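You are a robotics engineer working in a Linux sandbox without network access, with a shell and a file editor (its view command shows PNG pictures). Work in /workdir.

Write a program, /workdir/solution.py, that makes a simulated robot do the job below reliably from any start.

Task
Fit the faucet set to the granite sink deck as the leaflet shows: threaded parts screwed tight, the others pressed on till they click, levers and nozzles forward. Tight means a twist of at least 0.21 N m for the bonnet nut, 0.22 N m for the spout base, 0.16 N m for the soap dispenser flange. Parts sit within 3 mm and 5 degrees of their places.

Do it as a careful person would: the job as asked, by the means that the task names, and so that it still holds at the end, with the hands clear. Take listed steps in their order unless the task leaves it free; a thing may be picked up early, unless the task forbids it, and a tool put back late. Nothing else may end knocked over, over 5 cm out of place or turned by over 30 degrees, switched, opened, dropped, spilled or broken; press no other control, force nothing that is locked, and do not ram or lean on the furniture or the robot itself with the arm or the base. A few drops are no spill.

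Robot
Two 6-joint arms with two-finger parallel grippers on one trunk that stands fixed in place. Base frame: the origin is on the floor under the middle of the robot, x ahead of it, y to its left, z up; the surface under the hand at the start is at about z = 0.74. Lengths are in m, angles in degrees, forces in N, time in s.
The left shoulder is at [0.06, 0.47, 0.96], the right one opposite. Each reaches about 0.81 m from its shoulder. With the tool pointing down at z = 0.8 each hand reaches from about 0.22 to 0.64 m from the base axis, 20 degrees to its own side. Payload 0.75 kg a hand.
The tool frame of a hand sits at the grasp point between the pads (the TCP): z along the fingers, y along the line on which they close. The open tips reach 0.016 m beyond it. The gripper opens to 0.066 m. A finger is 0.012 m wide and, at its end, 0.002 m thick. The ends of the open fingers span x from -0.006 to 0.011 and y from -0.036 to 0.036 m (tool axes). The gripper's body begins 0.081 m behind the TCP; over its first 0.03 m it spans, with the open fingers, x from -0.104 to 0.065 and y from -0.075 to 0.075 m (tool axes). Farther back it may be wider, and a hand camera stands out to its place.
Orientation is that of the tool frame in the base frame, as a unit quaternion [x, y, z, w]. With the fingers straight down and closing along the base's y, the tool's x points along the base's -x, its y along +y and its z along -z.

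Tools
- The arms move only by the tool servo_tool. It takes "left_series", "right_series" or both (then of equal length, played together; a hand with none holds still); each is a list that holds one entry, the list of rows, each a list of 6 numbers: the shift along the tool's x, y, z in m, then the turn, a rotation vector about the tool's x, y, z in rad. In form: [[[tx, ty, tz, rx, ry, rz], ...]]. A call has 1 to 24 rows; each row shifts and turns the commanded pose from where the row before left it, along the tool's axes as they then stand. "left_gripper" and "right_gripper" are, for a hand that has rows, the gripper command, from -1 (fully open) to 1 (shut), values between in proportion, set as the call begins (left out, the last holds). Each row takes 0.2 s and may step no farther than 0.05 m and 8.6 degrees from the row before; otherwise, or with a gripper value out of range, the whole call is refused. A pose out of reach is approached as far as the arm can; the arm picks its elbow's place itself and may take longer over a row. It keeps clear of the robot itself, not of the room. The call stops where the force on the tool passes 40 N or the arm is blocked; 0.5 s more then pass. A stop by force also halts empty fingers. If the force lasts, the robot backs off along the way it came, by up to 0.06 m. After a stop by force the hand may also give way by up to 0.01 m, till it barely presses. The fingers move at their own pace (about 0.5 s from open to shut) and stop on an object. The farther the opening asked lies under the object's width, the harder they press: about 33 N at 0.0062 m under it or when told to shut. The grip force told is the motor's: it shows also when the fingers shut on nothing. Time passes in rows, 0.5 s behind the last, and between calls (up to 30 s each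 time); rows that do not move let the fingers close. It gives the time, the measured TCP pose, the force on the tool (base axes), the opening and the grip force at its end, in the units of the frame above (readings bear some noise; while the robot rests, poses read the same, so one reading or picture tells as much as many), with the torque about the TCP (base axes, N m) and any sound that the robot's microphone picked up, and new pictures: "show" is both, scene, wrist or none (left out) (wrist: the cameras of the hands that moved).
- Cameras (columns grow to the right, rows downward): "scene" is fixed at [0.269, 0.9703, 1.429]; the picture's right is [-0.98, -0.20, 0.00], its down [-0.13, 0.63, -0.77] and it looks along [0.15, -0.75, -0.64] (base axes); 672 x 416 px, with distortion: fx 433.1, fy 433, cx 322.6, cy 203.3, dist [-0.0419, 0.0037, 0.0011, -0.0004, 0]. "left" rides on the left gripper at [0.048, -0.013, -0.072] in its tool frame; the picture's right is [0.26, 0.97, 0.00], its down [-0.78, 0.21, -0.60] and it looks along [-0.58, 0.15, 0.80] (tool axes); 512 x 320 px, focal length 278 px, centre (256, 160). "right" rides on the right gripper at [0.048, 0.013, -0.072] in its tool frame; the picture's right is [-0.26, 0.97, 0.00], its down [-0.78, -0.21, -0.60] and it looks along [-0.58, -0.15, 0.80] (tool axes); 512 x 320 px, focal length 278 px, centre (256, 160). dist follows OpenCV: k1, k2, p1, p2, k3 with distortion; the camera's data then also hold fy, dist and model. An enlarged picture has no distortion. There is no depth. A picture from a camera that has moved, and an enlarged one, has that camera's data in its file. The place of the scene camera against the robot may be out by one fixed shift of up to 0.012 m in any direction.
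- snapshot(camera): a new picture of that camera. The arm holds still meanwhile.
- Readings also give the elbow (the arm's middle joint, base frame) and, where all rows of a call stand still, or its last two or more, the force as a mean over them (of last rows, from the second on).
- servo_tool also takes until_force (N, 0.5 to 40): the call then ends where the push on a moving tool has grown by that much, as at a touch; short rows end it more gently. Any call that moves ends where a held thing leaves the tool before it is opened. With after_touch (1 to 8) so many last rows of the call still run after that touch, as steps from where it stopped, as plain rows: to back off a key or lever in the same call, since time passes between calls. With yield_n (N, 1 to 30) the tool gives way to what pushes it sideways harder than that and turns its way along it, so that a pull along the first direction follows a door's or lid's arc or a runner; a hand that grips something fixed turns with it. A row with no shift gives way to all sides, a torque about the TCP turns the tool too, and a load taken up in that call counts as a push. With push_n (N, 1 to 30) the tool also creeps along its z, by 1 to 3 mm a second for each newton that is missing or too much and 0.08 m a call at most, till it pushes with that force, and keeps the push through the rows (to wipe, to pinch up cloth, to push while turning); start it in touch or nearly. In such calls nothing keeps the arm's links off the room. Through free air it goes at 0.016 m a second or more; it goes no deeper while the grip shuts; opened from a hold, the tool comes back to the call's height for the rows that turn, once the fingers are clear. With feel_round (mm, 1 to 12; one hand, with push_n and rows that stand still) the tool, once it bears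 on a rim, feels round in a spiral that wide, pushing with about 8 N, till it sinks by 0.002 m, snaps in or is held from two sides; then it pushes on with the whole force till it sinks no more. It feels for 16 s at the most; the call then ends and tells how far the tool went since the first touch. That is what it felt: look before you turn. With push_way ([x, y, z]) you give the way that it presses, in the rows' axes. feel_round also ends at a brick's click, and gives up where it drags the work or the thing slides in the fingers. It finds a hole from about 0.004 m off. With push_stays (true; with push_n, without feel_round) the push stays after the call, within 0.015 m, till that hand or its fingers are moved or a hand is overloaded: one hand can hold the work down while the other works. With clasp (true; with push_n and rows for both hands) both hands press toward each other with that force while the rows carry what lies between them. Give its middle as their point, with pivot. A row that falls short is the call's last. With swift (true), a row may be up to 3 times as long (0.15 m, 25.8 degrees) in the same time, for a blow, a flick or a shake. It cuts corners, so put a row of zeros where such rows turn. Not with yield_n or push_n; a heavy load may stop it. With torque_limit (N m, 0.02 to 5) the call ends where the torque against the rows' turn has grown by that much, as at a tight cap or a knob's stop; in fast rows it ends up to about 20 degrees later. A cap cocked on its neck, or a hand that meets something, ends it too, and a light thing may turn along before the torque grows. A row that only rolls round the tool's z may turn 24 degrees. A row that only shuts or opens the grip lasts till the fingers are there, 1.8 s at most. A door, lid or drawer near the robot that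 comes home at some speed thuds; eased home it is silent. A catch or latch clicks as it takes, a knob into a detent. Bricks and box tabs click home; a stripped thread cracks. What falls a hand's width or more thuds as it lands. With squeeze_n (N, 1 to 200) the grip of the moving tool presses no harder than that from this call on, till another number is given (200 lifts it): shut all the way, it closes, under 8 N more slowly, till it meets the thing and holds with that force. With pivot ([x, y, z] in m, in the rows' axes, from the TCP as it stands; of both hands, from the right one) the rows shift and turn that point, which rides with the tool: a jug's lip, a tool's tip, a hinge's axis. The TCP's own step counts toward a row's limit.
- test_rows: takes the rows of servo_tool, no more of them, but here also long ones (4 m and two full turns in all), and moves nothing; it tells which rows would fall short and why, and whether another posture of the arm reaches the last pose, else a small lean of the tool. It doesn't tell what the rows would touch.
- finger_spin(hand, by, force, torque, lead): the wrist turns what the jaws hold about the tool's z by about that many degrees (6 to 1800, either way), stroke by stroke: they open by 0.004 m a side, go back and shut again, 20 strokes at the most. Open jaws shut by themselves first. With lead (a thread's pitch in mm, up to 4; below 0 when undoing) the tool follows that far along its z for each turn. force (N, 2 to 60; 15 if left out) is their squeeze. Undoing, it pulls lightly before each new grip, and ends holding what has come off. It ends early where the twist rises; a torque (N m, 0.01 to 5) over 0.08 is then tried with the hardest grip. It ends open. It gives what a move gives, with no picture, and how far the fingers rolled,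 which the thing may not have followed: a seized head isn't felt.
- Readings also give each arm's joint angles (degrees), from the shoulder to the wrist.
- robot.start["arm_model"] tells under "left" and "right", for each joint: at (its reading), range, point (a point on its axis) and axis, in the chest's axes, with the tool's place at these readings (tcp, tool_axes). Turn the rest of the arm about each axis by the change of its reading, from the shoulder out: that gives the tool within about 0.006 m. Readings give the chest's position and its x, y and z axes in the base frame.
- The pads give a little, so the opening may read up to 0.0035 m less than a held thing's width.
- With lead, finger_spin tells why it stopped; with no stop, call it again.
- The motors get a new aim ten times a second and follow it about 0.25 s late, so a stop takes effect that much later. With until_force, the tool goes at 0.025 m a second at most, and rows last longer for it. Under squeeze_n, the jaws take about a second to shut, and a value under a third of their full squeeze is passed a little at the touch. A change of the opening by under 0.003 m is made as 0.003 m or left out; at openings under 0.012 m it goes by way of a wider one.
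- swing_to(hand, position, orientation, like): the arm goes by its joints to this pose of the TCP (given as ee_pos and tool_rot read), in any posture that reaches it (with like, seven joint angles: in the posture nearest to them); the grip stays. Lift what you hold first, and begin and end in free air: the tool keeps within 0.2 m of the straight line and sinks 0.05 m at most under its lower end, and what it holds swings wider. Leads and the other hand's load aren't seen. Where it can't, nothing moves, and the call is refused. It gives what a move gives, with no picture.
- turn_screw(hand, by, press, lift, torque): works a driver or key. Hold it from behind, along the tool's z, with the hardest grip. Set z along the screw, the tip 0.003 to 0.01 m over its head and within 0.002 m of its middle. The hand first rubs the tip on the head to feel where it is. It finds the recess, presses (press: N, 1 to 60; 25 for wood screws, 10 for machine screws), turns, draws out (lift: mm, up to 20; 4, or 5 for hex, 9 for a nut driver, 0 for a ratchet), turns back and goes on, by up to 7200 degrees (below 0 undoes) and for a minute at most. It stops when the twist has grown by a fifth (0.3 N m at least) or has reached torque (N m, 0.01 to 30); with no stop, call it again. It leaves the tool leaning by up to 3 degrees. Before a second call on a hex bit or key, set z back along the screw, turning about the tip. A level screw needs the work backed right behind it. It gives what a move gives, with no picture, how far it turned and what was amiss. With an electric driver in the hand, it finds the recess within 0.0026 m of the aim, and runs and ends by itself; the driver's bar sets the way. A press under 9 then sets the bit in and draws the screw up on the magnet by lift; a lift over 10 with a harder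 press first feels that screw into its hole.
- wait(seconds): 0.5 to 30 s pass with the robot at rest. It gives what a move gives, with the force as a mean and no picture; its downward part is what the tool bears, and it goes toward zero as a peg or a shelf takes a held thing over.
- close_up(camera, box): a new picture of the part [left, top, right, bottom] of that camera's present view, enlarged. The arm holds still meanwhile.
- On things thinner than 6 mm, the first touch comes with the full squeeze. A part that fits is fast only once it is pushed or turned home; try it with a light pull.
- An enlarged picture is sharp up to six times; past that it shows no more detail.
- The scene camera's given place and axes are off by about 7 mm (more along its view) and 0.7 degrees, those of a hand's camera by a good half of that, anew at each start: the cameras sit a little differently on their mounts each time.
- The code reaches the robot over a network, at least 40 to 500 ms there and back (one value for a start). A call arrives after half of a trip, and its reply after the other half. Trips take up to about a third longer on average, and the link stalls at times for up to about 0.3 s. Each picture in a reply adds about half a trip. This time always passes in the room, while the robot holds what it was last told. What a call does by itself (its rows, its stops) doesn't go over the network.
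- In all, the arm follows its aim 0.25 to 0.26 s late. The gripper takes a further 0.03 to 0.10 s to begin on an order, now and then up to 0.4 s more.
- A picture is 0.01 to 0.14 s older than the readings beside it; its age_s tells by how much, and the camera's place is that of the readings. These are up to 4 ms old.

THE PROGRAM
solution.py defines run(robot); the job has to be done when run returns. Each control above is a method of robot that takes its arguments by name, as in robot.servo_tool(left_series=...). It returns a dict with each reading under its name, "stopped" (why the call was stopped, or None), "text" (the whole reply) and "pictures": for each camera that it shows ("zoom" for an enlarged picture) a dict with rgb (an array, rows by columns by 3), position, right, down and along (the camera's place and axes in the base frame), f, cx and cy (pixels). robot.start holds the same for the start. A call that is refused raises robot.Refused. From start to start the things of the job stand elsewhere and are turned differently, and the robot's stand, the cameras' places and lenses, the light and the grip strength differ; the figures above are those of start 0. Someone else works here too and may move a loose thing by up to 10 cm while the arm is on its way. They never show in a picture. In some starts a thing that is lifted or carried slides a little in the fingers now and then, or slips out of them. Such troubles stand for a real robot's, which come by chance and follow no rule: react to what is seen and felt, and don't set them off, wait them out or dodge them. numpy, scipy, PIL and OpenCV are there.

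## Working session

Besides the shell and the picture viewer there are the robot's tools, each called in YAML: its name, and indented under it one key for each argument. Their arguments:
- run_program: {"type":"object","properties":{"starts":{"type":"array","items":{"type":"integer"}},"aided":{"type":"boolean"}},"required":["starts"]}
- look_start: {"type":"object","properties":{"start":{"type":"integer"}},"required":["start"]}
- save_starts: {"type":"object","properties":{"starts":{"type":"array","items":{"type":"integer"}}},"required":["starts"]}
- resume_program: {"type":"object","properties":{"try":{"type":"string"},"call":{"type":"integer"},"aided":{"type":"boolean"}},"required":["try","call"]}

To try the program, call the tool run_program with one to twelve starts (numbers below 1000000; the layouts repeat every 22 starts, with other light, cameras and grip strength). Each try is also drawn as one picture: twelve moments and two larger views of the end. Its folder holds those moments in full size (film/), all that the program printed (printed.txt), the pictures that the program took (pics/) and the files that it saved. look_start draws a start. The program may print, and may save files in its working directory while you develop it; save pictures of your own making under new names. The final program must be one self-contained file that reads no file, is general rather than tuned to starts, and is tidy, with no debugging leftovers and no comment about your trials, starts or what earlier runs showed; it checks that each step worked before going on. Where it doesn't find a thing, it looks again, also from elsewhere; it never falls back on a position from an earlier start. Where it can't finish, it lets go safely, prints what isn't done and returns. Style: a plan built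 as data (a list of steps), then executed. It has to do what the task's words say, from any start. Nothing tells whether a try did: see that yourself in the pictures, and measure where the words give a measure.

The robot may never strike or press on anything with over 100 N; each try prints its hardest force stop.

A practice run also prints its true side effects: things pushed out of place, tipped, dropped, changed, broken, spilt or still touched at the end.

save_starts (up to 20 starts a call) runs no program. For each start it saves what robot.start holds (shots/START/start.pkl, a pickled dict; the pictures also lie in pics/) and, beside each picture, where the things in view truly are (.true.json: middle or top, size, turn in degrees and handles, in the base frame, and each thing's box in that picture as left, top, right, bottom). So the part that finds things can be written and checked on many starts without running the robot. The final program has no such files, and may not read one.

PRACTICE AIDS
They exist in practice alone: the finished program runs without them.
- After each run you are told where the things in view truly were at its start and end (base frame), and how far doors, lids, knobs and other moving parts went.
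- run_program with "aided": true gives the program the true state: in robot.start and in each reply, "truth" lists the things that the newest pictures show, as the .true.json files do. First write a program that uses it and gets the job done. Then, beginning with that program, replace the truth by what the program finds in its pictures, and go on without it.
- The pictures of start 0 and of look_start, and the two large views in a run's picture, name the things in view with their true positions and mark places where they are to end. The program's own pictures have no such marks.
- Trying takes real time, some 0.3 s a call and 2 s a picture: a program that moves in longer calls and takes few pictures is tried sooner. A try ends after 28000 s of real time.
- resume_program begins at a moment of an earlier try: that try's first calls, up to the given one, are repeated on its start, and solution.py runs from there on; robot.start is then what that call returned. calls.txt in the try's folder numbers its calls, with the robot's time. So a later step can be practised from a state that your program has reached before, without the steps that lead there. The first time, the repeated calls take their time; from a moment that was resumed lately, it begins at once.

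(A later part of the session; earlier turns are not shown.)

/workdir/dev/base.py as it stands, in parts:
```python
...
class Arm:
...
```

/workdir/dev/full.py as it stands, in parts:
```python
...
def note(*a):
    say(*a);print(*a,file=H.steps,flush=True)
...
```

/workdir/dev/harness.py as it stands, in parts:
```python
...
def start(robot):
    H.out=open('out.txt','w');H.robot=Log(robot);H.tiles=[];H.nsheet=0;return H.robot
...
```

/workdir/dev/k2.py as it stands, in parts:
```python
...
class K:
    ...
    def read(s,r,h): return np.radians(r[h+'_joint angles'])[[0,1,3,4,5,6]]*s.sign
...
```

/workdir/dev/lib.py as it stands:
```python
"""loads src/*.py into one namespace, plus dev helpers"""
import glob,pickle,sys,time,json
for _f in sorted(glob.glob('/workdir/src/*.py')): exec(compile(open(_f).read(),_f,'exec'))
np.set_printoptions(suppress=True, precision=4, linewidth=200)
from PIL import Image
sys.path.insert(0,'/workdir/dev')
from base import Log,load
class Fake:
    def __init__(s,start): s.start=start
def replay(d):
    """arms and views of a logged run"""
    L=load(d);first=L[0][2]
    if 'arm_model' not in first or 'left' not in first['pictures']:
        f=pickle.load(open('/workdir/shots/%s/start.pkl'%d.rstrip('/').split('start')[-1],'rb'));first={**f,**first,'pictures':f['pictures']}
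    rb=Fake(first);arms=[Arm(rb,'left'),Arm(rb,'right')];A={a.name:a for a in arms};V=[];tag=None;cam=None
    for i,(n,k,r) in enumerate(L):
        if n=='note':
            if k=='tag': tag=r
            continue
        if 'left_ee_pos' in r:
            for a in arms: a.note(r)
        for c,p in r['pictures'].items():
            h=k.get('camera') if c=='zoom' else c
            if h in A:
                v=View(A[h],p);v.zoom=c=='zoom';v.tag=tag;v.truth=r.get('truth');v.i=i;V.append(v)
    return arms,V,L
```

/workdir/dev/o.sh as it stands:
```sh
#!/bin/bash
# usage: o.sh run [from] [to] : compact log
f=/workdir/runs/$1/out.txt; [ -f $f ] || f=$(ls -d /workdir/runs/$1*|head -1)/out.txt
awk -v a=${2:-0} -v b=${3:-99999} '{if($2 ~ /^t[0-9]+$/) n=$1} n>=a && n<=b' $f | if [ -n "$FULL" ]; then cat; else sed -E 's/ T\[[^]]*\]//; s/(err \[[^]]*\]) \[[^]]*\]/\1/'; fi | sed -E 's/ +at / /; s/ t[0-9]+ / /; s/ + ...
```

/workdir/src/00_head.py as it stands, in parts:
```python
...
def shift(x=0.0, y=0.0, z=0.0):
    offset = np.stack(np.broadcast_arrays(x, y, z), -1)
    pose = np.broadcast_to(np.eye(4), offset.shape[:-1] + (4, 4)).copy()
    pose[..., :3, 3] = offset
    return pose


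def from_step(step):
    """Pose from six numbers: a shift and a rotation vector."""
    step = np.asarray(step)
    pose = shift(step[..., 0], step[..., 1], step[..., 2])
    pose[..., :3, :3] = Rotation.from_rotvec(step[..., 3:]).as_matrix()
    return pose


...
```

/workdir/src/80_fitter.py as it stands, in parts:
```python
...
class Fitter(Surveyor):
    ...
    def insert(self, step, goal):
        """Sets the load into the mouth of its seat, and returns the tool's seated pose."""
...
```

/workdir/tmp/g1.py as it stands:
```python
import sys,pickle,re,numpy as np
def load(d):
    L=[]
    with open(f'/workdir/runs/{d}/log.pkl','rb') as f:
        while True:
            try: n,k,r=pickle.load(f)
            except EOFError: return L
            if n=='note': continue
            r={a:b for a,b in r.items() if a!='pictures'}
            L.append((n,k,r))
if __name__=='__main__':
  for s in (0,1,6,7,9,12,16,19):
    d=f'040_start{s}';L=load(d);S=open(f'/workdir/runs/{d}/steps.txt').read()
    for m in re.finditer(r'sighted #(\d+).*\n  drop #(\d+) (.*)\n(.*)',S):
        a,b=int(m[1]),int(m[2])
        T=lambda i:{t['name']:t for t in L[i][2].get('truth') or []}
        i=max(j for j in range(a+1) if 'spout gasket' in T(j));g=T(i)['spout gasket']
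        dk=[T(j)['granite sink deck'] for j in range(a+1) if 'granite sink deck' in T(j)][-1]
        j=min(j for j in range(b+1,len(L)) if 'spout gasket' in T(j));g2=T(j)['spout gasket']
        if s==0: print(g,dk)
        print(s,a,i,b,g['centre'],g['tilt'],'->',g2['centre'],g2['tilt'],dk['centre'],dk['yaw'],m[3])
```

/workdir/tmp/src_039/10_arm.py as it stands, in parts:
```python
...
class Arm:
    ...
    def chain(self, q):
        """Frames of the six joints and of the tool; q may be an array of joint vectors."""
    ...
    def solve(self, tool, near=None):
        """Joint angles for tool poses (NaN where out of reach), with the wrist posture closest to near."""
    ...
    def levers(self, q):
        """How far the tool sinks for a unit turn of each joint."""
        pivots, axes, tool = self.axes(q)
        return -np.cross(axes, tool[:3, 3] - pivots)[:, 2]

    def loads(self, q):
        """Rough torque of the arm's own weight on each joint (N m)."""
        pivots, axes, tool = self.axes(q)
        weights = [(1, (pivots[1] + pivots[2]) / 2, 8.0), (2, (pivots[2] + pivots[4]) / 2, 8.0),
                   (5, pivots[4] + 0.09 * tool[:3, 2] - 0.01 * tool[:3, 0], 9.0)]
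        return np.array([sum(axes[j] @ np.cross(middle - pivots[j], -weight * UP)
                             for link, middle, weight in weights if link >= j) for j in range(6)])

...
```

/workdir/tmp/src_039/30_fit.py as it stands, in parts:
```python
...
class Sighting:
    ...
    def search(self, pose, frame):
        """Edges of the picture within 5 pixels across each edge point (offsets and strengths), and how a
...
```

```bash
cd /workdir && cat src/40_scene.py; sed -n 60,135p src/30_fit.py
```

```text
# ---------------------------------------------------------------- what is where

FIXTURES = ("tray", "rails", "stand", "leaflet")
# The robot's own body fills the space up to this x and z.
BODY = (0.185, 0.835)


@dataclass(eq=False)
class Thing:
    kind: str
    shape: Shape
    pose: np.ndarray
    loose: bool = False

    @property
    def middle(self):
        return apply(self.pose, self.shape.middle[None])[0]

    @property
    def is_part(self):
        return self.loose and self.kind not in FIXTURES

    def moved(self, motion):
        return Thing(self.kind, self.shape, motion @ self.pose, self.loose)

    def overlaps(self, other):
        """Whether much of one of the two lies in the same space as the other."""
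        mine, theirs = (apply(thing.pose, thing.shape.sparse) for thing in (self, other))
        reach, share = (20 * MM, 0.1) if other.kind == "leaflet" else (6 * MM, 0.3)
        return (cKDTree(theirs).query(mine)[0] < reach).sum() > share * min(len(mine), len(theirs))


def box_points(*limits):
    """A coarse grid over the faces of a box."""
    grid = np.array(list(itertools.product(*[np.linspace(low, high, (high - low) // 17 + 2) for low, high in limits])))
    return grid[np.isclose(grid[..., None], limits).any((1, 2))]


class Hand:
    """Points on the gripper, each with the index of the margin that it has to keep from things."""

    def __init__(self):
        grid = np.stack(np.meshgrid(*[np.linspace(0, 1, 24)] * 3), -1).reshape(-1, 3)
        u, v, w = grid[((grid == 0) | (grid == 1)).any(1)].T[..., None]
        finger = np.vstack([sum(share * ((1 - u) * ((1 - v) * level[0] + v * level[1]) + u * ((1 - v) * level[2] + v * level[3]))
                                for share, level in ((1 - w, piece[:4]), (w, piece[4:]))) for piece in FINGER])
        tip = np.vstack([FINGER[0][:4], thinned(finger[finger[:, 2] > -8 * MM], 3.5 * MM)])
        root = thinned(finger[finger[:, 2] <= -8 * MM], 8 * MM)
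        boxes = [((-22, 22), (-76, 76), (-103, -71)), ((22, 44), (-16, 16), (-92, -78)), ((-118, -68), (-24, 24), (-142, -97)),
                 ((-68, -22), (-20, 20), (-135, -108)), ((-42, 22), (-34, 34), (-230, -103))]
        cube = np.array(list(itertools.product((-8, 0, 8), repeat=3))) @ [[0.26, 0.97, 0], [-0.78, 0.21, -0.6], [-0.58, 0.15, 0.8]]
        self.finger = np.vstack([tip, root])
        self.body = np.vstack([box_points(*box) for box in boxes] + [(cube + [53.5, -14.5, -80]) * [1, side, 1] for side in (1, -1)]) * MM
        self.margins = np.r_[np.tile(np.repeat([0, 1], [len(tip), len(root)]), 2), np.full(len(self.body), 2)]

    def points(self, gap):
        finger = self.finger + [0, gap / 2, 0]
        return np.vstack([finger, finger * [1, -1, 1], self.body])


class Relief:
    """Height maps of the things on the table, grown by several margins."""

    CELL, CORNER, SIZE = 1.5 * MM, np.array([0.1, -0.85]), (620, 1160)

    def __init__(self, table, things, caution, yielding=FIXTURES):
        self.table, self.margins = table, np.maximum(np.array([1.5, 4.5, 9, 18]) * caution, 1.5 * (caution > 0)) * MM
        heights = np.zeros(self.SIZE, np.float32)
        heights[:round((BODY[0] - self.CORNER[0]) / self.CELL)] = BODY[1]
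        for thing in things:
            points = apply(thing.pose, thing.shape.surface)
            np.maximum.at(heights, self.cells(points), points[:, 2] - 3 * MM * (thing.kind in yielding))
        heights = cv2.morphologyEx(heights, cv2.MORPH_CLOSE, np.ones((5, 5)))
        self.maps = np.array([margin + cv2.dilate(heights, cv2.getStructuringElement(
            cv2.MORPH_ELLIPSE, (2 * round(margin / self.CELL) + 1,) * 2)) for margin in self.margins])

    def cells(self, points):
        cells = np.clip(((points[..., :2] - self.CORNER) / self.CELL).astype(int), 0, np.array(self.SIZE) - 1)
        return cells[..., 0], cells[..., 1]

    def touches(self, points, margins):
        """Which points come closer to a thing than their margins."""
        return points[..., 2] < self.maps[(margins, *self.cells(points))]

    def crowding(self, points, margins, dip=0.5 * MM):
        """For each set of points: infinite if it hits something, else growing as it comes near things.

        The fingertips may be aimed into the table by the dip, since the arm gives way.
        """
        lowest = (points[..., 2] - self.margins[margins] - dip * (margins > 0)).min(-1) + self.margins[0] - self.table
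        cost = 0.1 * np.sqrt(self.touches(points, margins + 1).sum(-1)) + np.maximum(1 - lowest / (2 * MM), 0)
        return np.where(self.touches(points, margins).any(-1) | (lowest < -dip), np.inf, cost)


class Scene:
    """The things on the table, those that are lost from sight, its height, and points that span an area that is sure to be table."""

    def __init__(self):
        self.shapes, self.hand = build_shapes(), Hand()
        self.things, self.unseen, self.table, self.area = [], [], TABLE, None

    def add(self, kind, pose, loose=False):
        self.things.append(Thing(kind, self.shapes[kind], pose, loose))
        return self.things[-1]

    def of_kind(self, *kinds):
        return [thing for thing in self.things if thing.kind in kinds]

    @property
    def deck(self):
        return self.of_kind("deck")[0]

    def on_deck(self):
        return [thing for thing in self.things if not thing.loose]

    def move_deck(self, motion):
        for thing in self.on_deck():
            thing.pose = motion @ thing.pose

    def assembly(self):
        return Group([(thing.shape, thing.pose) for thing in self.on_deck()])

    def relief(self, without=None, caution=1.0, things=None):
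        """The relief round a part. The fingertips may be aimed a little into what the gasket lies on, as it is so flat."""
        bottom = apply(without.pose, without.shape.surface)[:, 2].min() if without else self.table
        yielding = FIXTURES + ("deck",) * (without is not None and without.kind == "gasket")
        things = [thing for thing in things or self.things + self.unseen if thing is not without]
        return Relief(np.clip(bottom, self.table - 1.5 * MM, self.table), things, caution, yielding)

    def around(self, point, *without):
        """(shape, pose) of the things that may hide a point."""
        return [(thing.shape, thing.pose) for thing in self.things
                if thing not in without and np.linalg.norm(thing.middle - point) < thing.shape.radius + 0.12]
    def search(self, pose, frame):
        """Edges of the picture within 5 pixels across each edge point (offsets and strengths), and how a
        step of the pose in the frame moves the points that way."""
        points, pixels, normals = self.place(pose)
        offsets = np.arange(-5, 5.1, 0.5)
        spots = pixels[:, None] + offsets[:, None] * normals[:, None]
        along_x, along_y = (look_up(image, spots) for image in self.gradients[:2])
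        nx, ny = normals.T[..., None, None]
        across = np.linalg.norm(along_x * nx + along_y * ny, axis=2)
        before, here, after = across[:, :-2], across[:, 1:-1], across[:, 2:]
        peak = (here > before) & (here >= after)
        offsets = offsets[1:-1] + peak * 0.25 * (before - after) / np.minimum(before - 2 * here + after, -1e-9)
        strength = peak * np.maximum(here - 2 * np.linalg.norm(along_y * nx - along_x * ny, axis=2)[:, 1:-1], 0) ** 2
        moves = np.concatenate([np.broadcast_to(frame[:3, None, :3].transpose(2, 1, 0), (3,) + points.shape),
                                np.cross(frame[:3, :3].T[:, None], points - frame[:3, 3])])
        effect = ((self.pixels(points + 1e-5 * moves) - pixels) * normals).sum(-1).T / 1e-5
        return offsets, strength / (strength + self.gradients[2] ** 2), effect


def sightings(shape, pose, views, grain, others=(), margin=8, most=500):
    found = [Sighting(shape, pose, view, grain, others, margin, most) for view in views]
    return [sighting for sighting in found if sighting.share]


def refine(shape, pose, views, spread, frame=None, others=(), grains=(0.7, 0.35), expected=None):
    """Fits a pose to the views and returns it with the share of its edges that were found.

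    The spread gives the likely shift (mm) and turn (degrees) from the expected pose, along the frame's axes.
    """
    frame = shift(*apply(pose, shape.middle[None])[0]) if frame is None else frame
    stiffness = (np.array(spread) * np.repeat([MM, DEG], 3)) ** -2.0
    start = inverse(frame) @ (pose if expected is None else expected)
    step, score = to_step(inverse(frame) @ pose @ inverse(start)), 0.0
    for grain in grains:
        seen = sightings(shape, pose, views, grain * MM, others)
        if not seen:
            return pose, 0.0
        trust = np.concatenate([np.full(len(s.local), 25 * math.sqrt(s.share) / len(s.local) / (0.25 + (0.15 * MM / s.grain) ** 2))
                                for s in seen])
        for widths in ((1.8, 1.3, 1.0), (1.0, 0.8, 0.7)):
            offsets, strength, effect = map(np.concatenate, zip(*[sighting.search(pose, frame) for sighting in seen]))
            change = np.zeros(6)
            for width in widths:
                match = strength * np.exp(-0.5 * ((offsets - (effect @ change)[:, None]) / width) ** 2)
                weights = match * (trust / (match.sum(1) + 0.15))[:, None]
                change = np.linalg.solve(effect.T * weights.sum(1) @ effect + np.diag(stiffness),
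                                         effect.T @ (weights * offsets).sum(1) - stiffness * step)
            step += change
            pose = frame @ from_step(step) @ start
        score = score or np.average(match.max(1), weights=trust)
    return pose, score


def locate(shape, pose, views, spread, frame=None, others=(), tries=3, grain=0.9):
    """Like refine, but first searches all the poses within three times the spread."""
    frame = shift(*apply(pose, shape.middle[None])[0]) if frame is None else frame
    sizes = np.array(spread) * np.repeat([MM, DEG], 3)
    seen = sightings(shape, pose, views, grain * MM, others, 8 + 4 * max(spread[:3]) / grain, 160)
    if not seen:
        return pose, 0.0
    points = apply(inverse(frame) @ pose, seen[0].local)
    moves = sizes * np.r_[1, 1, 1, [np.sqrt((np.cross(axis, points) ** 2).sum(1).mean()) for axis in np.eye(3)]]
    pitch = seen[0].grain * 1.3
    while np.prod(2 * np.floor(3 * moves / pitch) + 1) > 9000:
        pitch *= 1.1
    grid = np.stack(np.meshgrid(*[np.arange(-(3 * move // pitch), 3 * move // pitch + 1) * pitch / max(move, 1e-9)
                                  for move in moves]), -1).reshape(-1, 6)
    grid = grid[(grid ** 2).sum(1) < 11]
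    poses = frame @ from_step(grid * sizes) @ inverse(frame) @ pose
    merit = np.average([s.rate(poses) for s in seen], 0, [s.share for s in seen]) - PRIOR * (grid ** 2).sum(1)
    fits = []
    for _ in range(tries):
        best = merit.argmax()
        fits.append(refine(shape, poses[best], views, spread, frame, others, expected=pose))
        merit[np.linalg.norm((grid - grid[best]) * moves, axis=1) < 2.5 * pitch] = -1
    return max(fits, key=lambda fit: fit[1] - PRIOR * ((to_step(inverse(frame) @ fit[0] @ inverse(pose) @ frame) / sizes) ** 2).sum())
```

```bash
cd /workdir && cat > tmp/p1.py <<'E'
"""p1.py RUN SNAP first last holdxyz : commanded path of the tool"""
import sys;sys.path.insert(0,'/workdir/tmp');sys.path.insert(0,'/workdir/dev')
from lib import *
from g1 import load
L=load(sys.argv[1]);a,b=int(sys.argv[2]),int(sys.argv[3]);k=sys.argv[4]
r=[L[j][2] for j in range(a) if k+'_ee_pos' in L[j][2]][-1]
T=shift(*r[k+'_ee_pos']);T[:3,:3]=Rotation.from_quat(r[k+'_tool_rot']).as_matrix()
for j in range(a,b+1):
    n,kw,r=L[j]
    if k+'_series' not in kw: print(j,n,r.get(k+'_ee_pos'));continue
    o=[]
    for row in kw[k+'_series'][0]:
        T=T@from_step(np.array(row));o.append('%d,%d,%d/%d'%(*T[:3,3]*1e3,np.degrees(np.arccos(-T[2,2]))))
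    print(j,' '.join(o[::int(sys.argv[5])]),'=>',r[k+'_ee_pos'],r[k+'_joint angles'],[(t['centre'],t['tilt']) for t in r.get('truth') or [] if 'goose' in t['name']])
E
export OMP_NUM_THREADS=1; python3 tmp/p1.py 040_start0 128 129 left 2;  python3 tmp/p1.py 040_start7 213 214 left 1; python3 tmp/p1.py 040_start1 296 298 left 2;W=200 dev/o.sh 040_start1 294 302
```

```text
128 638,524,881/44 639,525,927/44 639,525,947/44 641,509,930/37 641,491,916/31 641,472,905/24 641,452,896/18 => [0.6403, 0.4436, 0.9] [7.8, 55.0, 0.0, 33.2, -15.2, 92.1, 38.3] [([0.611, 0.49, 0.851], 132)]
129 641,432,890/11 641,410,887/5 641,389,886/2 641,367,888/8 642,346,892/14 642,325,899/21 642,306,909/28 643,288,921/34 644,271,935/41 645,256,951/47 645,249,959/50 645,249,926/50 => [0.6416, 0.2536, 0.9277] [6.5, 55.0, 0.0, 39.9, 49.5, 80.1, -89.7] [([0.69, 0.214, 0.89], 96)]
213 close_up None
214 597,-30,954/61 597,-30,984/62 597,-30,984/62 615,5,967/60 629,39,957/60 641,74,947/59 650,109,938/58 656,144,929/58 659,179,921/58 660,214,914/58 658,248,908/58 654,281,902/59 654,281,902/59 653,282,876/58 652,283,851/57 651,284,826/57 651,284,826/57 651,284,826/57 => [0.6322, 0.0611, 0.8843] [25.9, 58.3, 0.0, 45.3, 55.0, 46.3, -75.3] [([0.576, 0.077, 0.909], 22)]
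296 733,436,842/58 => [0.7337, 0.4368, 0.8421] [-10.7, 67.5, 0.0, 36.6, 61.5, 63.7, -91.1] [([0.677, 0.423, 0.848], 1)]
297 736,436,877/59 734,436,890/59 734,435,905/59 734,435,920/59 734,435,920/59 => [0.7272, 0.4347, 0.8498] [-10.6, 66.8, 0.0, 35.8, 59.3, 66.5, -86.7] [([0.67, 0.423, 0.855], 2)]
298 731,401,928/59 719,333,951/59 697,269,973/59 664,211,993/59 624,159,1012/60 625,159,986/59 626,159,960/58 => [0.7269, 0.4223, 0.8487] [-9.4, 66.1, 0.0, 37.2, 59.4, 65.4, -86.0] [([0.669, 0.411, 0.854], 3)]
294 l n4 [719.6 436.0 828.9] err [-0.5 0.3 -0.6] F[-16 -3 3] gap 38.1
295 l n4 [722.2 431.5 825.6] err [-0.4 0.2 -0.5] F[-17 -3 3] gap 38.1
296 l n2 [722.6 431.5 825.6] err [0.1 0.2 -0.5] F[-18 -3 3] gap 19.4
297 l n9 [716.2 430.3 833.2] err [-6.3 -1.1 -40.9] F[12 3 -14] gap 19.4
   fit spout 1.2 score 0.68 moved [0.5 -0.2 -1.0] turned [-1.1 0.5 1.8] -> [69.1 3.5 51.0]
   fit spout 3.5 score 0.67 moved [1.6 -0.2 -2.4] turned [-0.8 -0.2 2.4] -> [68.8 3.6 50.7]
   fit spout 1 score 0.66 moved [-3.3 -3.3 5.3] turned [-7.6 0.3 -2.7] -> [69.0 3.7 51.8]
298 l n14 [715.7 417.9 832.2] err [97.9 261.7 -118.1] F[-17 -4 1] gap 19.4 stopped in row 2 (left hand): the force on the tool passed its limit at 40 N (the readings are from after the stop); the comm
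  TROUBLE #298 Lost('the arm was stopped on its way') < fit mount insert line_up travel
301 l n9 [721.8 432.4 854.2] err [-1.0 2.0 0.3] F[4 2 3] gap 19.4
302 l n4 [723.5 433.2 853.6] err [0.7 2.8 14.7] F[-18 -1 11] gap 19.4
```

View /workdir/runs/040_start7/film.png

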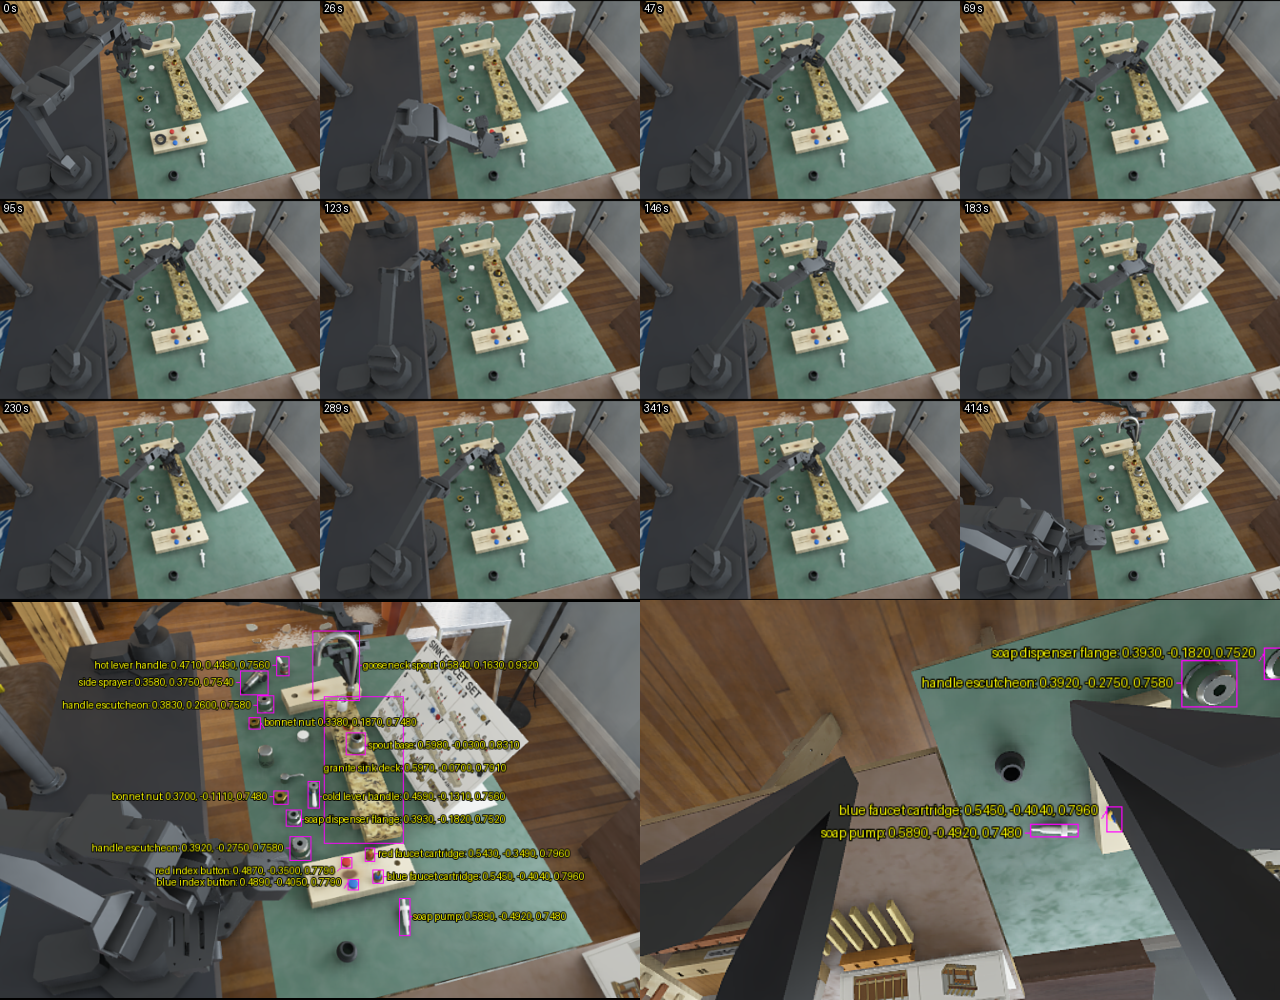

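```bash
cd /workdir && export OMP_NUM_THREADS=1; python3 tmp/p1.py 040_start7 215 216 left 1; python3 - <<'E'
import sys;sys.path.insert(0,'/workdir/tmp')
from g1 import load
L=load('040_start7')
for j in (207,209,214,215,216,217,218):
    r=L[j][2];print(j,L[j][0],r['left_ee_pos'],r['left_elbow'],r['left_joint angles'],r['left_wrist_force'],r.get('stopped'),[(t['centre'],t['tilt'],t['foot_top_z']) for t in r.get('truth') or [] if 'goose' in t['name']])
E
```

```text
215 swing_to [0.6317, 0.0612, 0.8799]
216 633,60,914/56 634,59,944/57 633,59,970/58 633,59,970/58 642,95,951/57 651,131,937/58 656,167,924/58 658,204,912/59 657,241,900/59 653,277,888/60 653,277,888/60 651,278,863/59 650,278,838/58 650,278,838/58 650,278,838/58 => [0.6368, 0.1, 0.8766] [22.1, 56.9, 0.0, 48.4, 55.3, 50.2, -77.3] [([0.582, 0.116, 0.906], 21)]
207 servo_tool [0.5991, -0.0299, 0.9311] [0.299, 0.3048, 1.0571] [34.6, 60.2, 0.0, 35.1, 50.9, 42.5, -64.6] [3.0, -0.6, -1.7] None [([0.548, -0.028, 0.963], 1, [0.861, 1.064])]
209 servo_tool [0.5983, -0.0295, 0.9256] [0.2981, 0.3051, 1.0569] [34.7, 60.3, 0.0, 35.9, 51.2, 41.9, -65.0] [4.5, -3.1, -2.2] None [([0.548, -0.029, 0.957], 1, [0.856, 1.059])]
214 servo_tool [0.6322, 0.0611, 0.8843] [0.318, 0.3448, 1.067] [25.9, 58.3, 0.0, 45.3, 55.0, 46.3, -75.3] [-15.3, 5.6, -1.0] stopped in row 8 (left hand): the force on the tool passed its limit at 41 N (the readings are from after the stop); the commanded pose is now the measured one [([0.576, 0.077, 0.909], 22, [0.805, 1.014])]
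215 swing_to [0.6317, 0.0612, 0.8799] [0.3178, 0.3441, 1.065] [25.9, 58.6, 0.0, 45.3, 54.9, 46.1, -75.6] [3.5, -1.6, -0.5] None [([0.576, 0.077, 0.905], 22, [0.8, 1.01])]
216 servo_tool [0.6368, 0.1, 0.8766] [0.3229, 0.3629, 1.0741] [22.1, 56.9, 0.0, 48.4, 55.3, 50.2, -77.3] [-15.4, 3.9, -1.9] stopped in row 7 (left hand): the force on the tool passed its limit at 43 N (the readings are from after the stop); the commanded pose is now the measured one [([0.582, 0.116, 0.906], 21, [0.803, 1.008])]
217 swing_to [0.6369, 0.0985, 0.8718] [0.3241, 0.3631, 1.07] [22.1, 57.7, 0.0, 47.9, 55.8, 50.3, -77.6] [11.5, -4.2, 3.5] None [([0.582, 0.115, 0.901], 22, [0.799, 1.004])]
218 servo_tool [0.6386, 0.114, 0.9051] [0.325, 0.3707, 1.076] [20.6, 56.5, 0.0, 42.7, 50.3, 57.8, -69.2] [-15.2, 4.7, -2.3] stopped in row 9 (left hand): the force on the tool passed its limit at 43 N (the readings are from after the stop); the commanded pose is now the measured one [([0.586, 0.13, 0.937], 20, [0.838, 1.037])]
```

```bash
cd /workdir && cat > tmp/p2.py <<'E'
import sys,glob,re;sys.path.insert(0,'/workdir/tmp');sys.path.insert(0,'/workdir/dev')
from lib import *
from g1 import load
first=pickle.load(open('/workdir/shots/0/start.pkl','rb'))
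arms={k:Arm(Fake(first),k) for k in('left','right')}
for d in sorted(glob.glob('/workdir/runs/03[39]_*')+glob.glob('/workdir/runs/040_*')):
    S=open(d+'/steps.txt').read();m=re.search(r'grab #(\d+) (\w) cost \d+ grip spout (\d+)/12 tilt (\d+)',S)
    if not m: continue
    L=load(d.split('/')[-1]);k={'l':'left','r':'right'}[m[2]];a=arms[k];print(d[-11:],m[0])
    O={int(l.split()[0]):l for l in open(d+'/out.txt') if re.match(r'\d+ t\d',l)};n=0;z=None
    for j in range(int(m[1]),min(int(m[1])+22,len(L))):
        nm,kw,r=L[j]
        if k+'_series' not in kw: continue
        if r[k+'_finger_gap']>.025 or n>=5: continue
        a.note(r);T=a.chain(a.read)[-1];lo=a.loads(a.read);e=re.search(r'err \[(.*?)\]',O[j+1] if j+1 in O and O[j+1].split()[2]==k[0] else O.get(j,''))
        print('  ',j,np.round(T[:3,3]*1e3),'q',np.round(a.read[1:3]/DEG),'tau2 %.1f lever %.2f'%(lo[1],a.levers(a.read)[1]),'tau3 %.1f'%lo[2],'F',r[k+'_wrist_force'],e and e[1],'STOP'*bool(r['stopped']));n+=1
E
OMP_NUM_THREADS=1 python3 tmp/p2.py
```

```text
/039_start0 grab #1298 l cost 4 grip spout 72/12 tilt 45
   1304 [638. 523. 832.] q [62. 42.] tau2 9.8 lever 0.56 tau3 3.7 F [2.3, -1.2, 3.7] 1.5 1.3 -3.8 
   1305 [641. 524. 878.] q [60. 37.] tau2 9.8 lever 0.57 tau3 3.8 F [19.0, -2.3, -5.5] -52.3 104.1 110.5 
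   1306 [ 589.  357. 1070.] q [38. 32.] tau2 8.7 lever 0.54 tau3 3.8 F [2.1, -1.1, -7.6] 0.5 -0.3 -6.3 
   1307 [641. 253. 953.] q [55. 33.] tau2 9.9 lever 0.60 tau3 4.0 F [19.2, -2.3, -1.8] 0.5 -0.3 -6.3 
   1309 [613. 146. 953.] q [53. 38.] tau2 9.9 lever 0.63 tau3 4.1 F [-12.4, 5.0, -2.7] -0.4 0.1 -6.0 
/039_start2 grab #972 l cost 3 grip spout 72/12 tilt 41
   978 [609. 339. 832.] q [51. 61.] tau2 9.3 lever 0.55 tau3 3.6 F [-13.1, 1.6, 1.8] 2.6 -0.6 -2.5 
   979 [612. 338. 878.] q [48. 57.] tau2 9.3 lever 0.55 tau3 3.8 F [10.5, 0.1, -5.5] -2.6 2.3 -6.8 
   980 [545. 142. 947.] q [35. 67.] tau2 8.7 lever 0.58 tau3 4.1 F [2.4, -0.4, 0.5] -2.6 2.3 -6.8 
   982 [526.  47. 945.] q [42. 55.] tau2 9.4 lever 0.62 tau3 4.2 F [-11.7, 7.8, -4.7] -0.6 0.4 -3.0 
   983 [527.  47. 942.] q [42. 55.] tau2 9.4 lever 0.62 tau3 4.2 F [-1.3, 1.5, -0.7] -1.3 0.6 -0.2 
/040_start0 grab #121 l cost 4 grip spout 52/12 tilt 45
   126 [639. 524. 813.] q [63. 44.] tau2 9.8 lever 0.56 tau3 3.7 F [4.7, -2.2, 3.2] -0.1 -0.2 -5.2 
   127 [639. 524. 857.] q [60. 42.] tau2 9.8 lever 0.56 tau3 3.7 F [6.7, -1.4, -6.6] -5.1 193.7 -38.7 
   128 [640. 444. 900.] q [55. 33.] tau2 9.8 lever 0.58 tau3 4.0 F [-12.8, -6.6, 0.9] -3.5 2.5 -13.2 
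   129 [642. 254. 928.] q [55. 40.] tau2 9.9 lever 0.60 tau3 4.0 F [17.5, -2.0, -3.3] -3.5 2.5 -13.2 
   131 [622. 238. 926.] q [53. 43.] tau2 9.7 lever 0.59 tau3 4.0 F [17.9, -2.9, -4.3] 257.1 -52.1 100.3 
/040_start1 grab #288 l cost 11 grip spout 72/12 tilt 56
   296 [734. 437. 842.] q [68. 37.] tau2 10.4 lever 0.66 tau3 4.1 F [-18.2, -3.6, 2.3] -6.3 -1.1 -40.9 
   297 [727. 435. 850.] q [67. 36.] tau2 10.3 lever 0.65 tau3 4.1 F [11.1, 3.1, -14.9] 97.9 261.7 -118.1 
   298 [727. 422. 849.] q [66. 37.] tau2 10.3 lever 0.65 tau3 4.1 F [-17.0, -4.1, 1.4] 97.9 261.7 -118.1 STOP
   301 [732. 437. 871.] q [66. 35.] tau2 10.4 lever 0.65 tau3 4.1 F [5.6, 3.1, 3.9] 0.7 2.8 14.7 
   302 [734. 438. 871.] q [66. 35.] tau2 10.4 lever 0.65 tau3 4.1 F [-19.6, -0.3, 11.4] -0.4 1.8 2.2 
040_start12 grab #354 l cost 5 grip spout 52/12 tilt 61
   360 [590. 308. 822.] q [49. 82.] tau2 8.7 lever 0.53 tau3 3.1 F [-9.6, 0.4, 3.6] -2.8 0.2 -6.3 
   361 [586. 307. 864.] q [44. 84.] tau2 8.5 lever 0.52 tau3 3.2 F [6.7, 0.9, -7.4] -0.9 0.6 -3.5 
   362 [569.  88. 942.] q [41. 70.] tau2 9.1 lever 0.62 tau3 4.0 F [2.5, -0.8, -0.6] -0.9 0.6 -3.5 
   364 [561. -33. 937.] q [56. 43.] tau2 10.3 lever 0.70 tau3 4.4 F [-12.9, 8.9, -1.9] 0.0 2.0 -6.8 
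   366 [561. -33. 937.] q [56. 43.] tau2 10.3 lever 0.70 tau3 4.4 F [-9.9, 6.8, -2.0] -0.2 1.3 -6.6 
040_start16 grab #234 l cost 3 grip spout 72/12 tilt 35
   240 [595. 385. 836.] q [47. 66.] tau2 9.0 lever 0.53 tau3 3.5 F [-4.2, 0.6, 4.3] -1.5 -0.2 -7.6 
   241 [594. 386. 877.] q [45. 63.] tau2 9.0 lever 0.53 tau3 3.7 F [-1.4, -0.1, -7.4] -0.5 -0.3 -7.2 
   242 [521. 131. 951.] q [36. 64.] tau2 8.7 lever 0.56 tau3 4.0 F [14.5, -6.2, -2.5] -0.5 -0.3 -7.2 
   244 [486.  60. 952.] q [37. 63.] tau2 8.9 lever 0.58 tau3 4.1 F [-9.3, 6.5, -5.4] -0.6 2.4 -5.9 
   246 [486.  59. 952.] q [37. 63.] tau2 8.9 lever 0.58 tau3 4.1 F [-5.8, 4.5, -3.7] -0.3 1.1 -5.5 
040_start19 grab #351 l cost 6 grip spout 52/12 tilt 56
   357 [681. 302. 824.] q [59. 58.] tau2 9.8 lever 0.62 tau3 3.8 F [-14.0, 0.5, 3.8] -1.3 -0.4 -10.4 
   358 [679. 302. 862.] q [55. 58.] tau2 9.7 lever 0.62 tau3 3.9 F [6.7, 0.2, -7.5] -1.7 -0.1 -7.3 
   359 [604. 133. 940.] q [44. 64.] tau2 9.4 lever 0.62 tau3 4.1 F [2.6, 0.0, -0.2] -1.7 -0.1 -7.3 
   361 [598.   9. 940.] q [58. 37.] tau2 10.4 lever 0.70 tau3 4.4 F [-14.4, 8.6, -3.2] -0.0 0.8 -6.4 
   363 [598.   9. 940.] q [58. 37.] tau2 10.4 lever 0.70 tau3 4.4 F [-11.3, 6.0, -3.5] -0.2 0.3 -6.3 
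/040_start6 grab #285 l cost 3 grip spout 72/12 tilt 35
   291 [574. 334. 835.] q [45. 70.] tau2 8.8 lever 0.52 tau3 3.5 F [-7.5, 0.7, 2.8] -1.6 0.1 -6.6 
   292 [573. 335. 878.] q [42. 68.] tau2 8.7 lever 0.52 tau3 3.6 F [0.1, -0.2, -7.7] -0.4 1.2 -7.9 
   293 [542. 130. 949.] q [42. 54.] tau2 9.2 lever 0.58 tau3 4.0 F [-10.0, 5.1, -4.7] -0.4 1.2 -7.9 
   295 [505.  57. 952.] q [42. 53.] tau2 9.3 lever 0.60 tau3 4.1 F [-9.0, 7.1, -4.3] -0.4 1.6 -4.3 
   297 [505.  56. 952.] q [42. 53.] tau2 9.3 lever 0.60 tau3 4.1 F [-6.5, 5.1, -4.1] 0.2 0.6 -4.3 
/040_start7 grab #198 l cost 7 grip spout 52/12 tilt 60
   203 [651. 279. 810.] q [53. 73.] tau2 9.3 lever 0.60 tau3 3.5 F [-10.1, 0.8, 4.7] -0.2 -1.3 -9.2 
   204 [650. 279. 849.] q [49. 73.] tau2 9.2 lever 0.60 tau3 3.7 F [12.6, -1.0, -8.7] 2.1 0.8 -5.2 
   205 [541.  66. 931.] q [37. 80.] tau2 8.8 lever 0.62 tau3 4.0 F [0.7, -0.6, 0.2] 2.1 0.8 -5.2 
   207 [599. -30. 931.] q [60. 35.] tau2 10.6 lever 0.73 tau3 4.5 F [3.0, -0.6, -1.7] 4.2 0.8 -8.0 
   209 [598. -30. 926.] q [60. 36.] tau2 10.6 lever 0.73 tau3 4.5 F [4.5, -3.1, -2.2] 3.5 1.0 -13.5 
```

```bash
cd /workdir && cat > tmp/p3.py <<'E'
import sys,glob,re;sys.path.insert(0,'/workdir/tmp');sys.path.insert(0,'/workdir/dev')
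from lib import *
from g1 import load
first=pickle.load(open('/workdir/shots/0/start.pkl','rb'))
a=Arm(Fake(first),'left');print('crank',a.crank/DEG,a.upper,a.fore,a.hand,a.limits/DEG)
for d,i,j in (('040_start1',296,297),('040_start7',210,214),('040_start7',215,216),('040_start19',357,358),('040_start0',126,127)):
    L=load(d);a.note(L[i][2]);T=a.chain(a.read)[-1];print(d,'from',np.round(a.read/DEG,1))
    for row in L[j][1]['left_series'][0][:7]:
        T=T@from_step(np.array(row));print('    ',np.round(a.solve(T,a.read)/DEG,1))
    a.note(L[j][2]);print('  got',np.round(a.read/DEG,1),L[j][2]['time_s']-L[i][2]['time_s'],len(L[j][1]['left_series'][0]));print([l for l in L[j][2]['text'].split('\n') if not l.startswith(('left_','right_','chest','time'))])
Q=[]
for d in sorted(glob.glob('/workdir/runs/039_start[025]')):
    for n,k,r in load(d.split('/')[-1]):
        for s in('left','right'):
            if s+'_series' in k: Q.append(r[s+'_joint angles'][3])
print(np.sort(Q)[:60:2])
E
OMP_NUM_THREADS=1 python3 tmp/p3.py
```

```text
crank 11.227694671259641 0.3058026978298262 0.3000034333136873 0.1997106406779569 [[-170.   170. ]
 [-102.5   68.5]
 [   7.   173. ]
 [-170.   170. ]
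 [-100.   121. ]
 [-170.   170. ]]
040_start1 from [ 10.7  67.5  36.6 -61.5  63.7  91.1]
     [ 10.7  64.2  36.8 -61.2  64.2  90.5]
     [ 10.6  63.5  37.  -61.   64.7  89.9]
     [ 10.6  62.9  37.  -60.7  65.1  89.3]
     [ 10.6  62.2  36.9 -60.5  65.4  88.6]
     [ 10.6  61.6  36.7 -60.2  65.8  88. ]
     [ 10.6  61.1  36.3 -60.   66.2  87.3]
     [ 10.6  60.5  36.  -59.7  66.7  86.5]
  got [ 10.6  66.8  35.8 -59.3  66.5  86.7] 2.7000000000000455 9
["left joints allow a turn about the tool's z of: [90.0, -260.0]"]
040_start7 from [-34.7  60.2  36.  -51.2  41.9  65. ]
     [-34.7  58.3  34.8 -49.8  43.   63. ]
     [-34.8  57.1  32.3 -48.   44.6  60.4]
     [-34.8  57.1  32.3 -48.   44.6  60.4]
     [-31.2  55.3  37.8 -50.8  45.1  65.9]
     [-27.8  53.7  42.5 -53.4  45.6  71. ]
     [-24.5  52.1  47.1 -55.9  46.1  76.1]
     [-21.1  50.4  51.8 -58.5  46.6  81.1]
  got [-25.9  58.3  45.2 -55.   46.2  75.3] 6.2000000000000455 18
["left joints allow a turn about the tool's z of: [100.0, -250.0]", 'stops so far: 1, the hardest at 41 N', 'stopped in row 8 (left hand): the force on the tool passed its limit at 41 N (the readings are from after the stop); the commanded pose is now the measured one']
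040_start7 from [-25.9  58.6  45.3 -54.9  46.1  75.6]
     [-25.9  56.2  44.7 -53.8  47.1  73.9]
     [-26.   54.3  43.2 -52.5  48.3  71.8]
     [-26.   53.   40.9 -50.3  50.5  68.2]
     [-26.   53.   40.9 -50.3  50.5  68.2]
     [-22.4  51.5  47.2 -54.5  50.1  75.6]
     [-18.9  50.   52.8 -58.5  49.7  82.6]
     [-15.3  48.5  58.5 -62.5  49.4  89.7]
  got [-22.1  56.9  48.4 -55.3  50.2  77.3] 2.0 15
["left joints allow a turn about the tool's z of: [100.0, -250.0]", 'stops so far: 2, the hardest at 43 N', 'stopped in row 7 (left hand): the force on the tool passed its limit at 43 N (the readings are from after the stop); the commanded pose is now the measured one']
040_start19 from [ -1.   59.2  57.7 -68.9  57.3 103.4]
     [ -1.   55.9  58.  -68.4  57.8 102.7]
     [ -1.   55.1  58.3 -68.   58.2 102. ]
     [ -1.   54.4  58.5 -67.6  58.5 101.3]
     [ -1.   53.6  58.6 -67.3  58.8 100.6]
     [ -1.1  52.9  58.7 -66.9  59.1  99.9]
     [ -1.1  52.3  58.6 -66.5  59.5  99.1]
     [ -1.1  51.6  58.5 -66.1  59.8  98.4]
  got [ -1.   54.8  58.3 -66.   59.4  98.9] 2.6000000000000227 9
["left joints allow a turn about the tool's z of: [70.0, -270.0]"]
040_start0 from [  -8.4   63.1   43.6   44.2   82.9 -108.4]
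     [  -8.4   59.9   43.5   44.1   83.7 -107.6]
     [  -8.4   59.3   43.3   44.1   84.3 -107. ]
     [  -8.4   58.7   43.    44.    84.8 -106.5]
     [  -8.4   58.2   42.6   44.    85.4 -106. ]
     [  -8.4   57.6   42.1   44.    86.  -105.4]
     [  -8.3   57.1   41.8   43.9   86.5 -104.8]
     [  -8.3   56.6   41.4   43.9   87.2 -104.2]
  got [  -8.4   59.7   41.7   43.7   87.  -104.6] 2.6000000000000227 9
["left joints allow a turn about the tool's z of: [280.0, -70.0]"]
[25.  25.9 26.2 26.6 26.8 27.6 27.9 28.1 28.5 28.7 28.7 28.9 29.  29.  29.2 29.3 29.3 29.5 29.6 29.7 29.8 29.8 29.8 29.9 29.9 29.9 29.9 29.9 30.  30.1]
```

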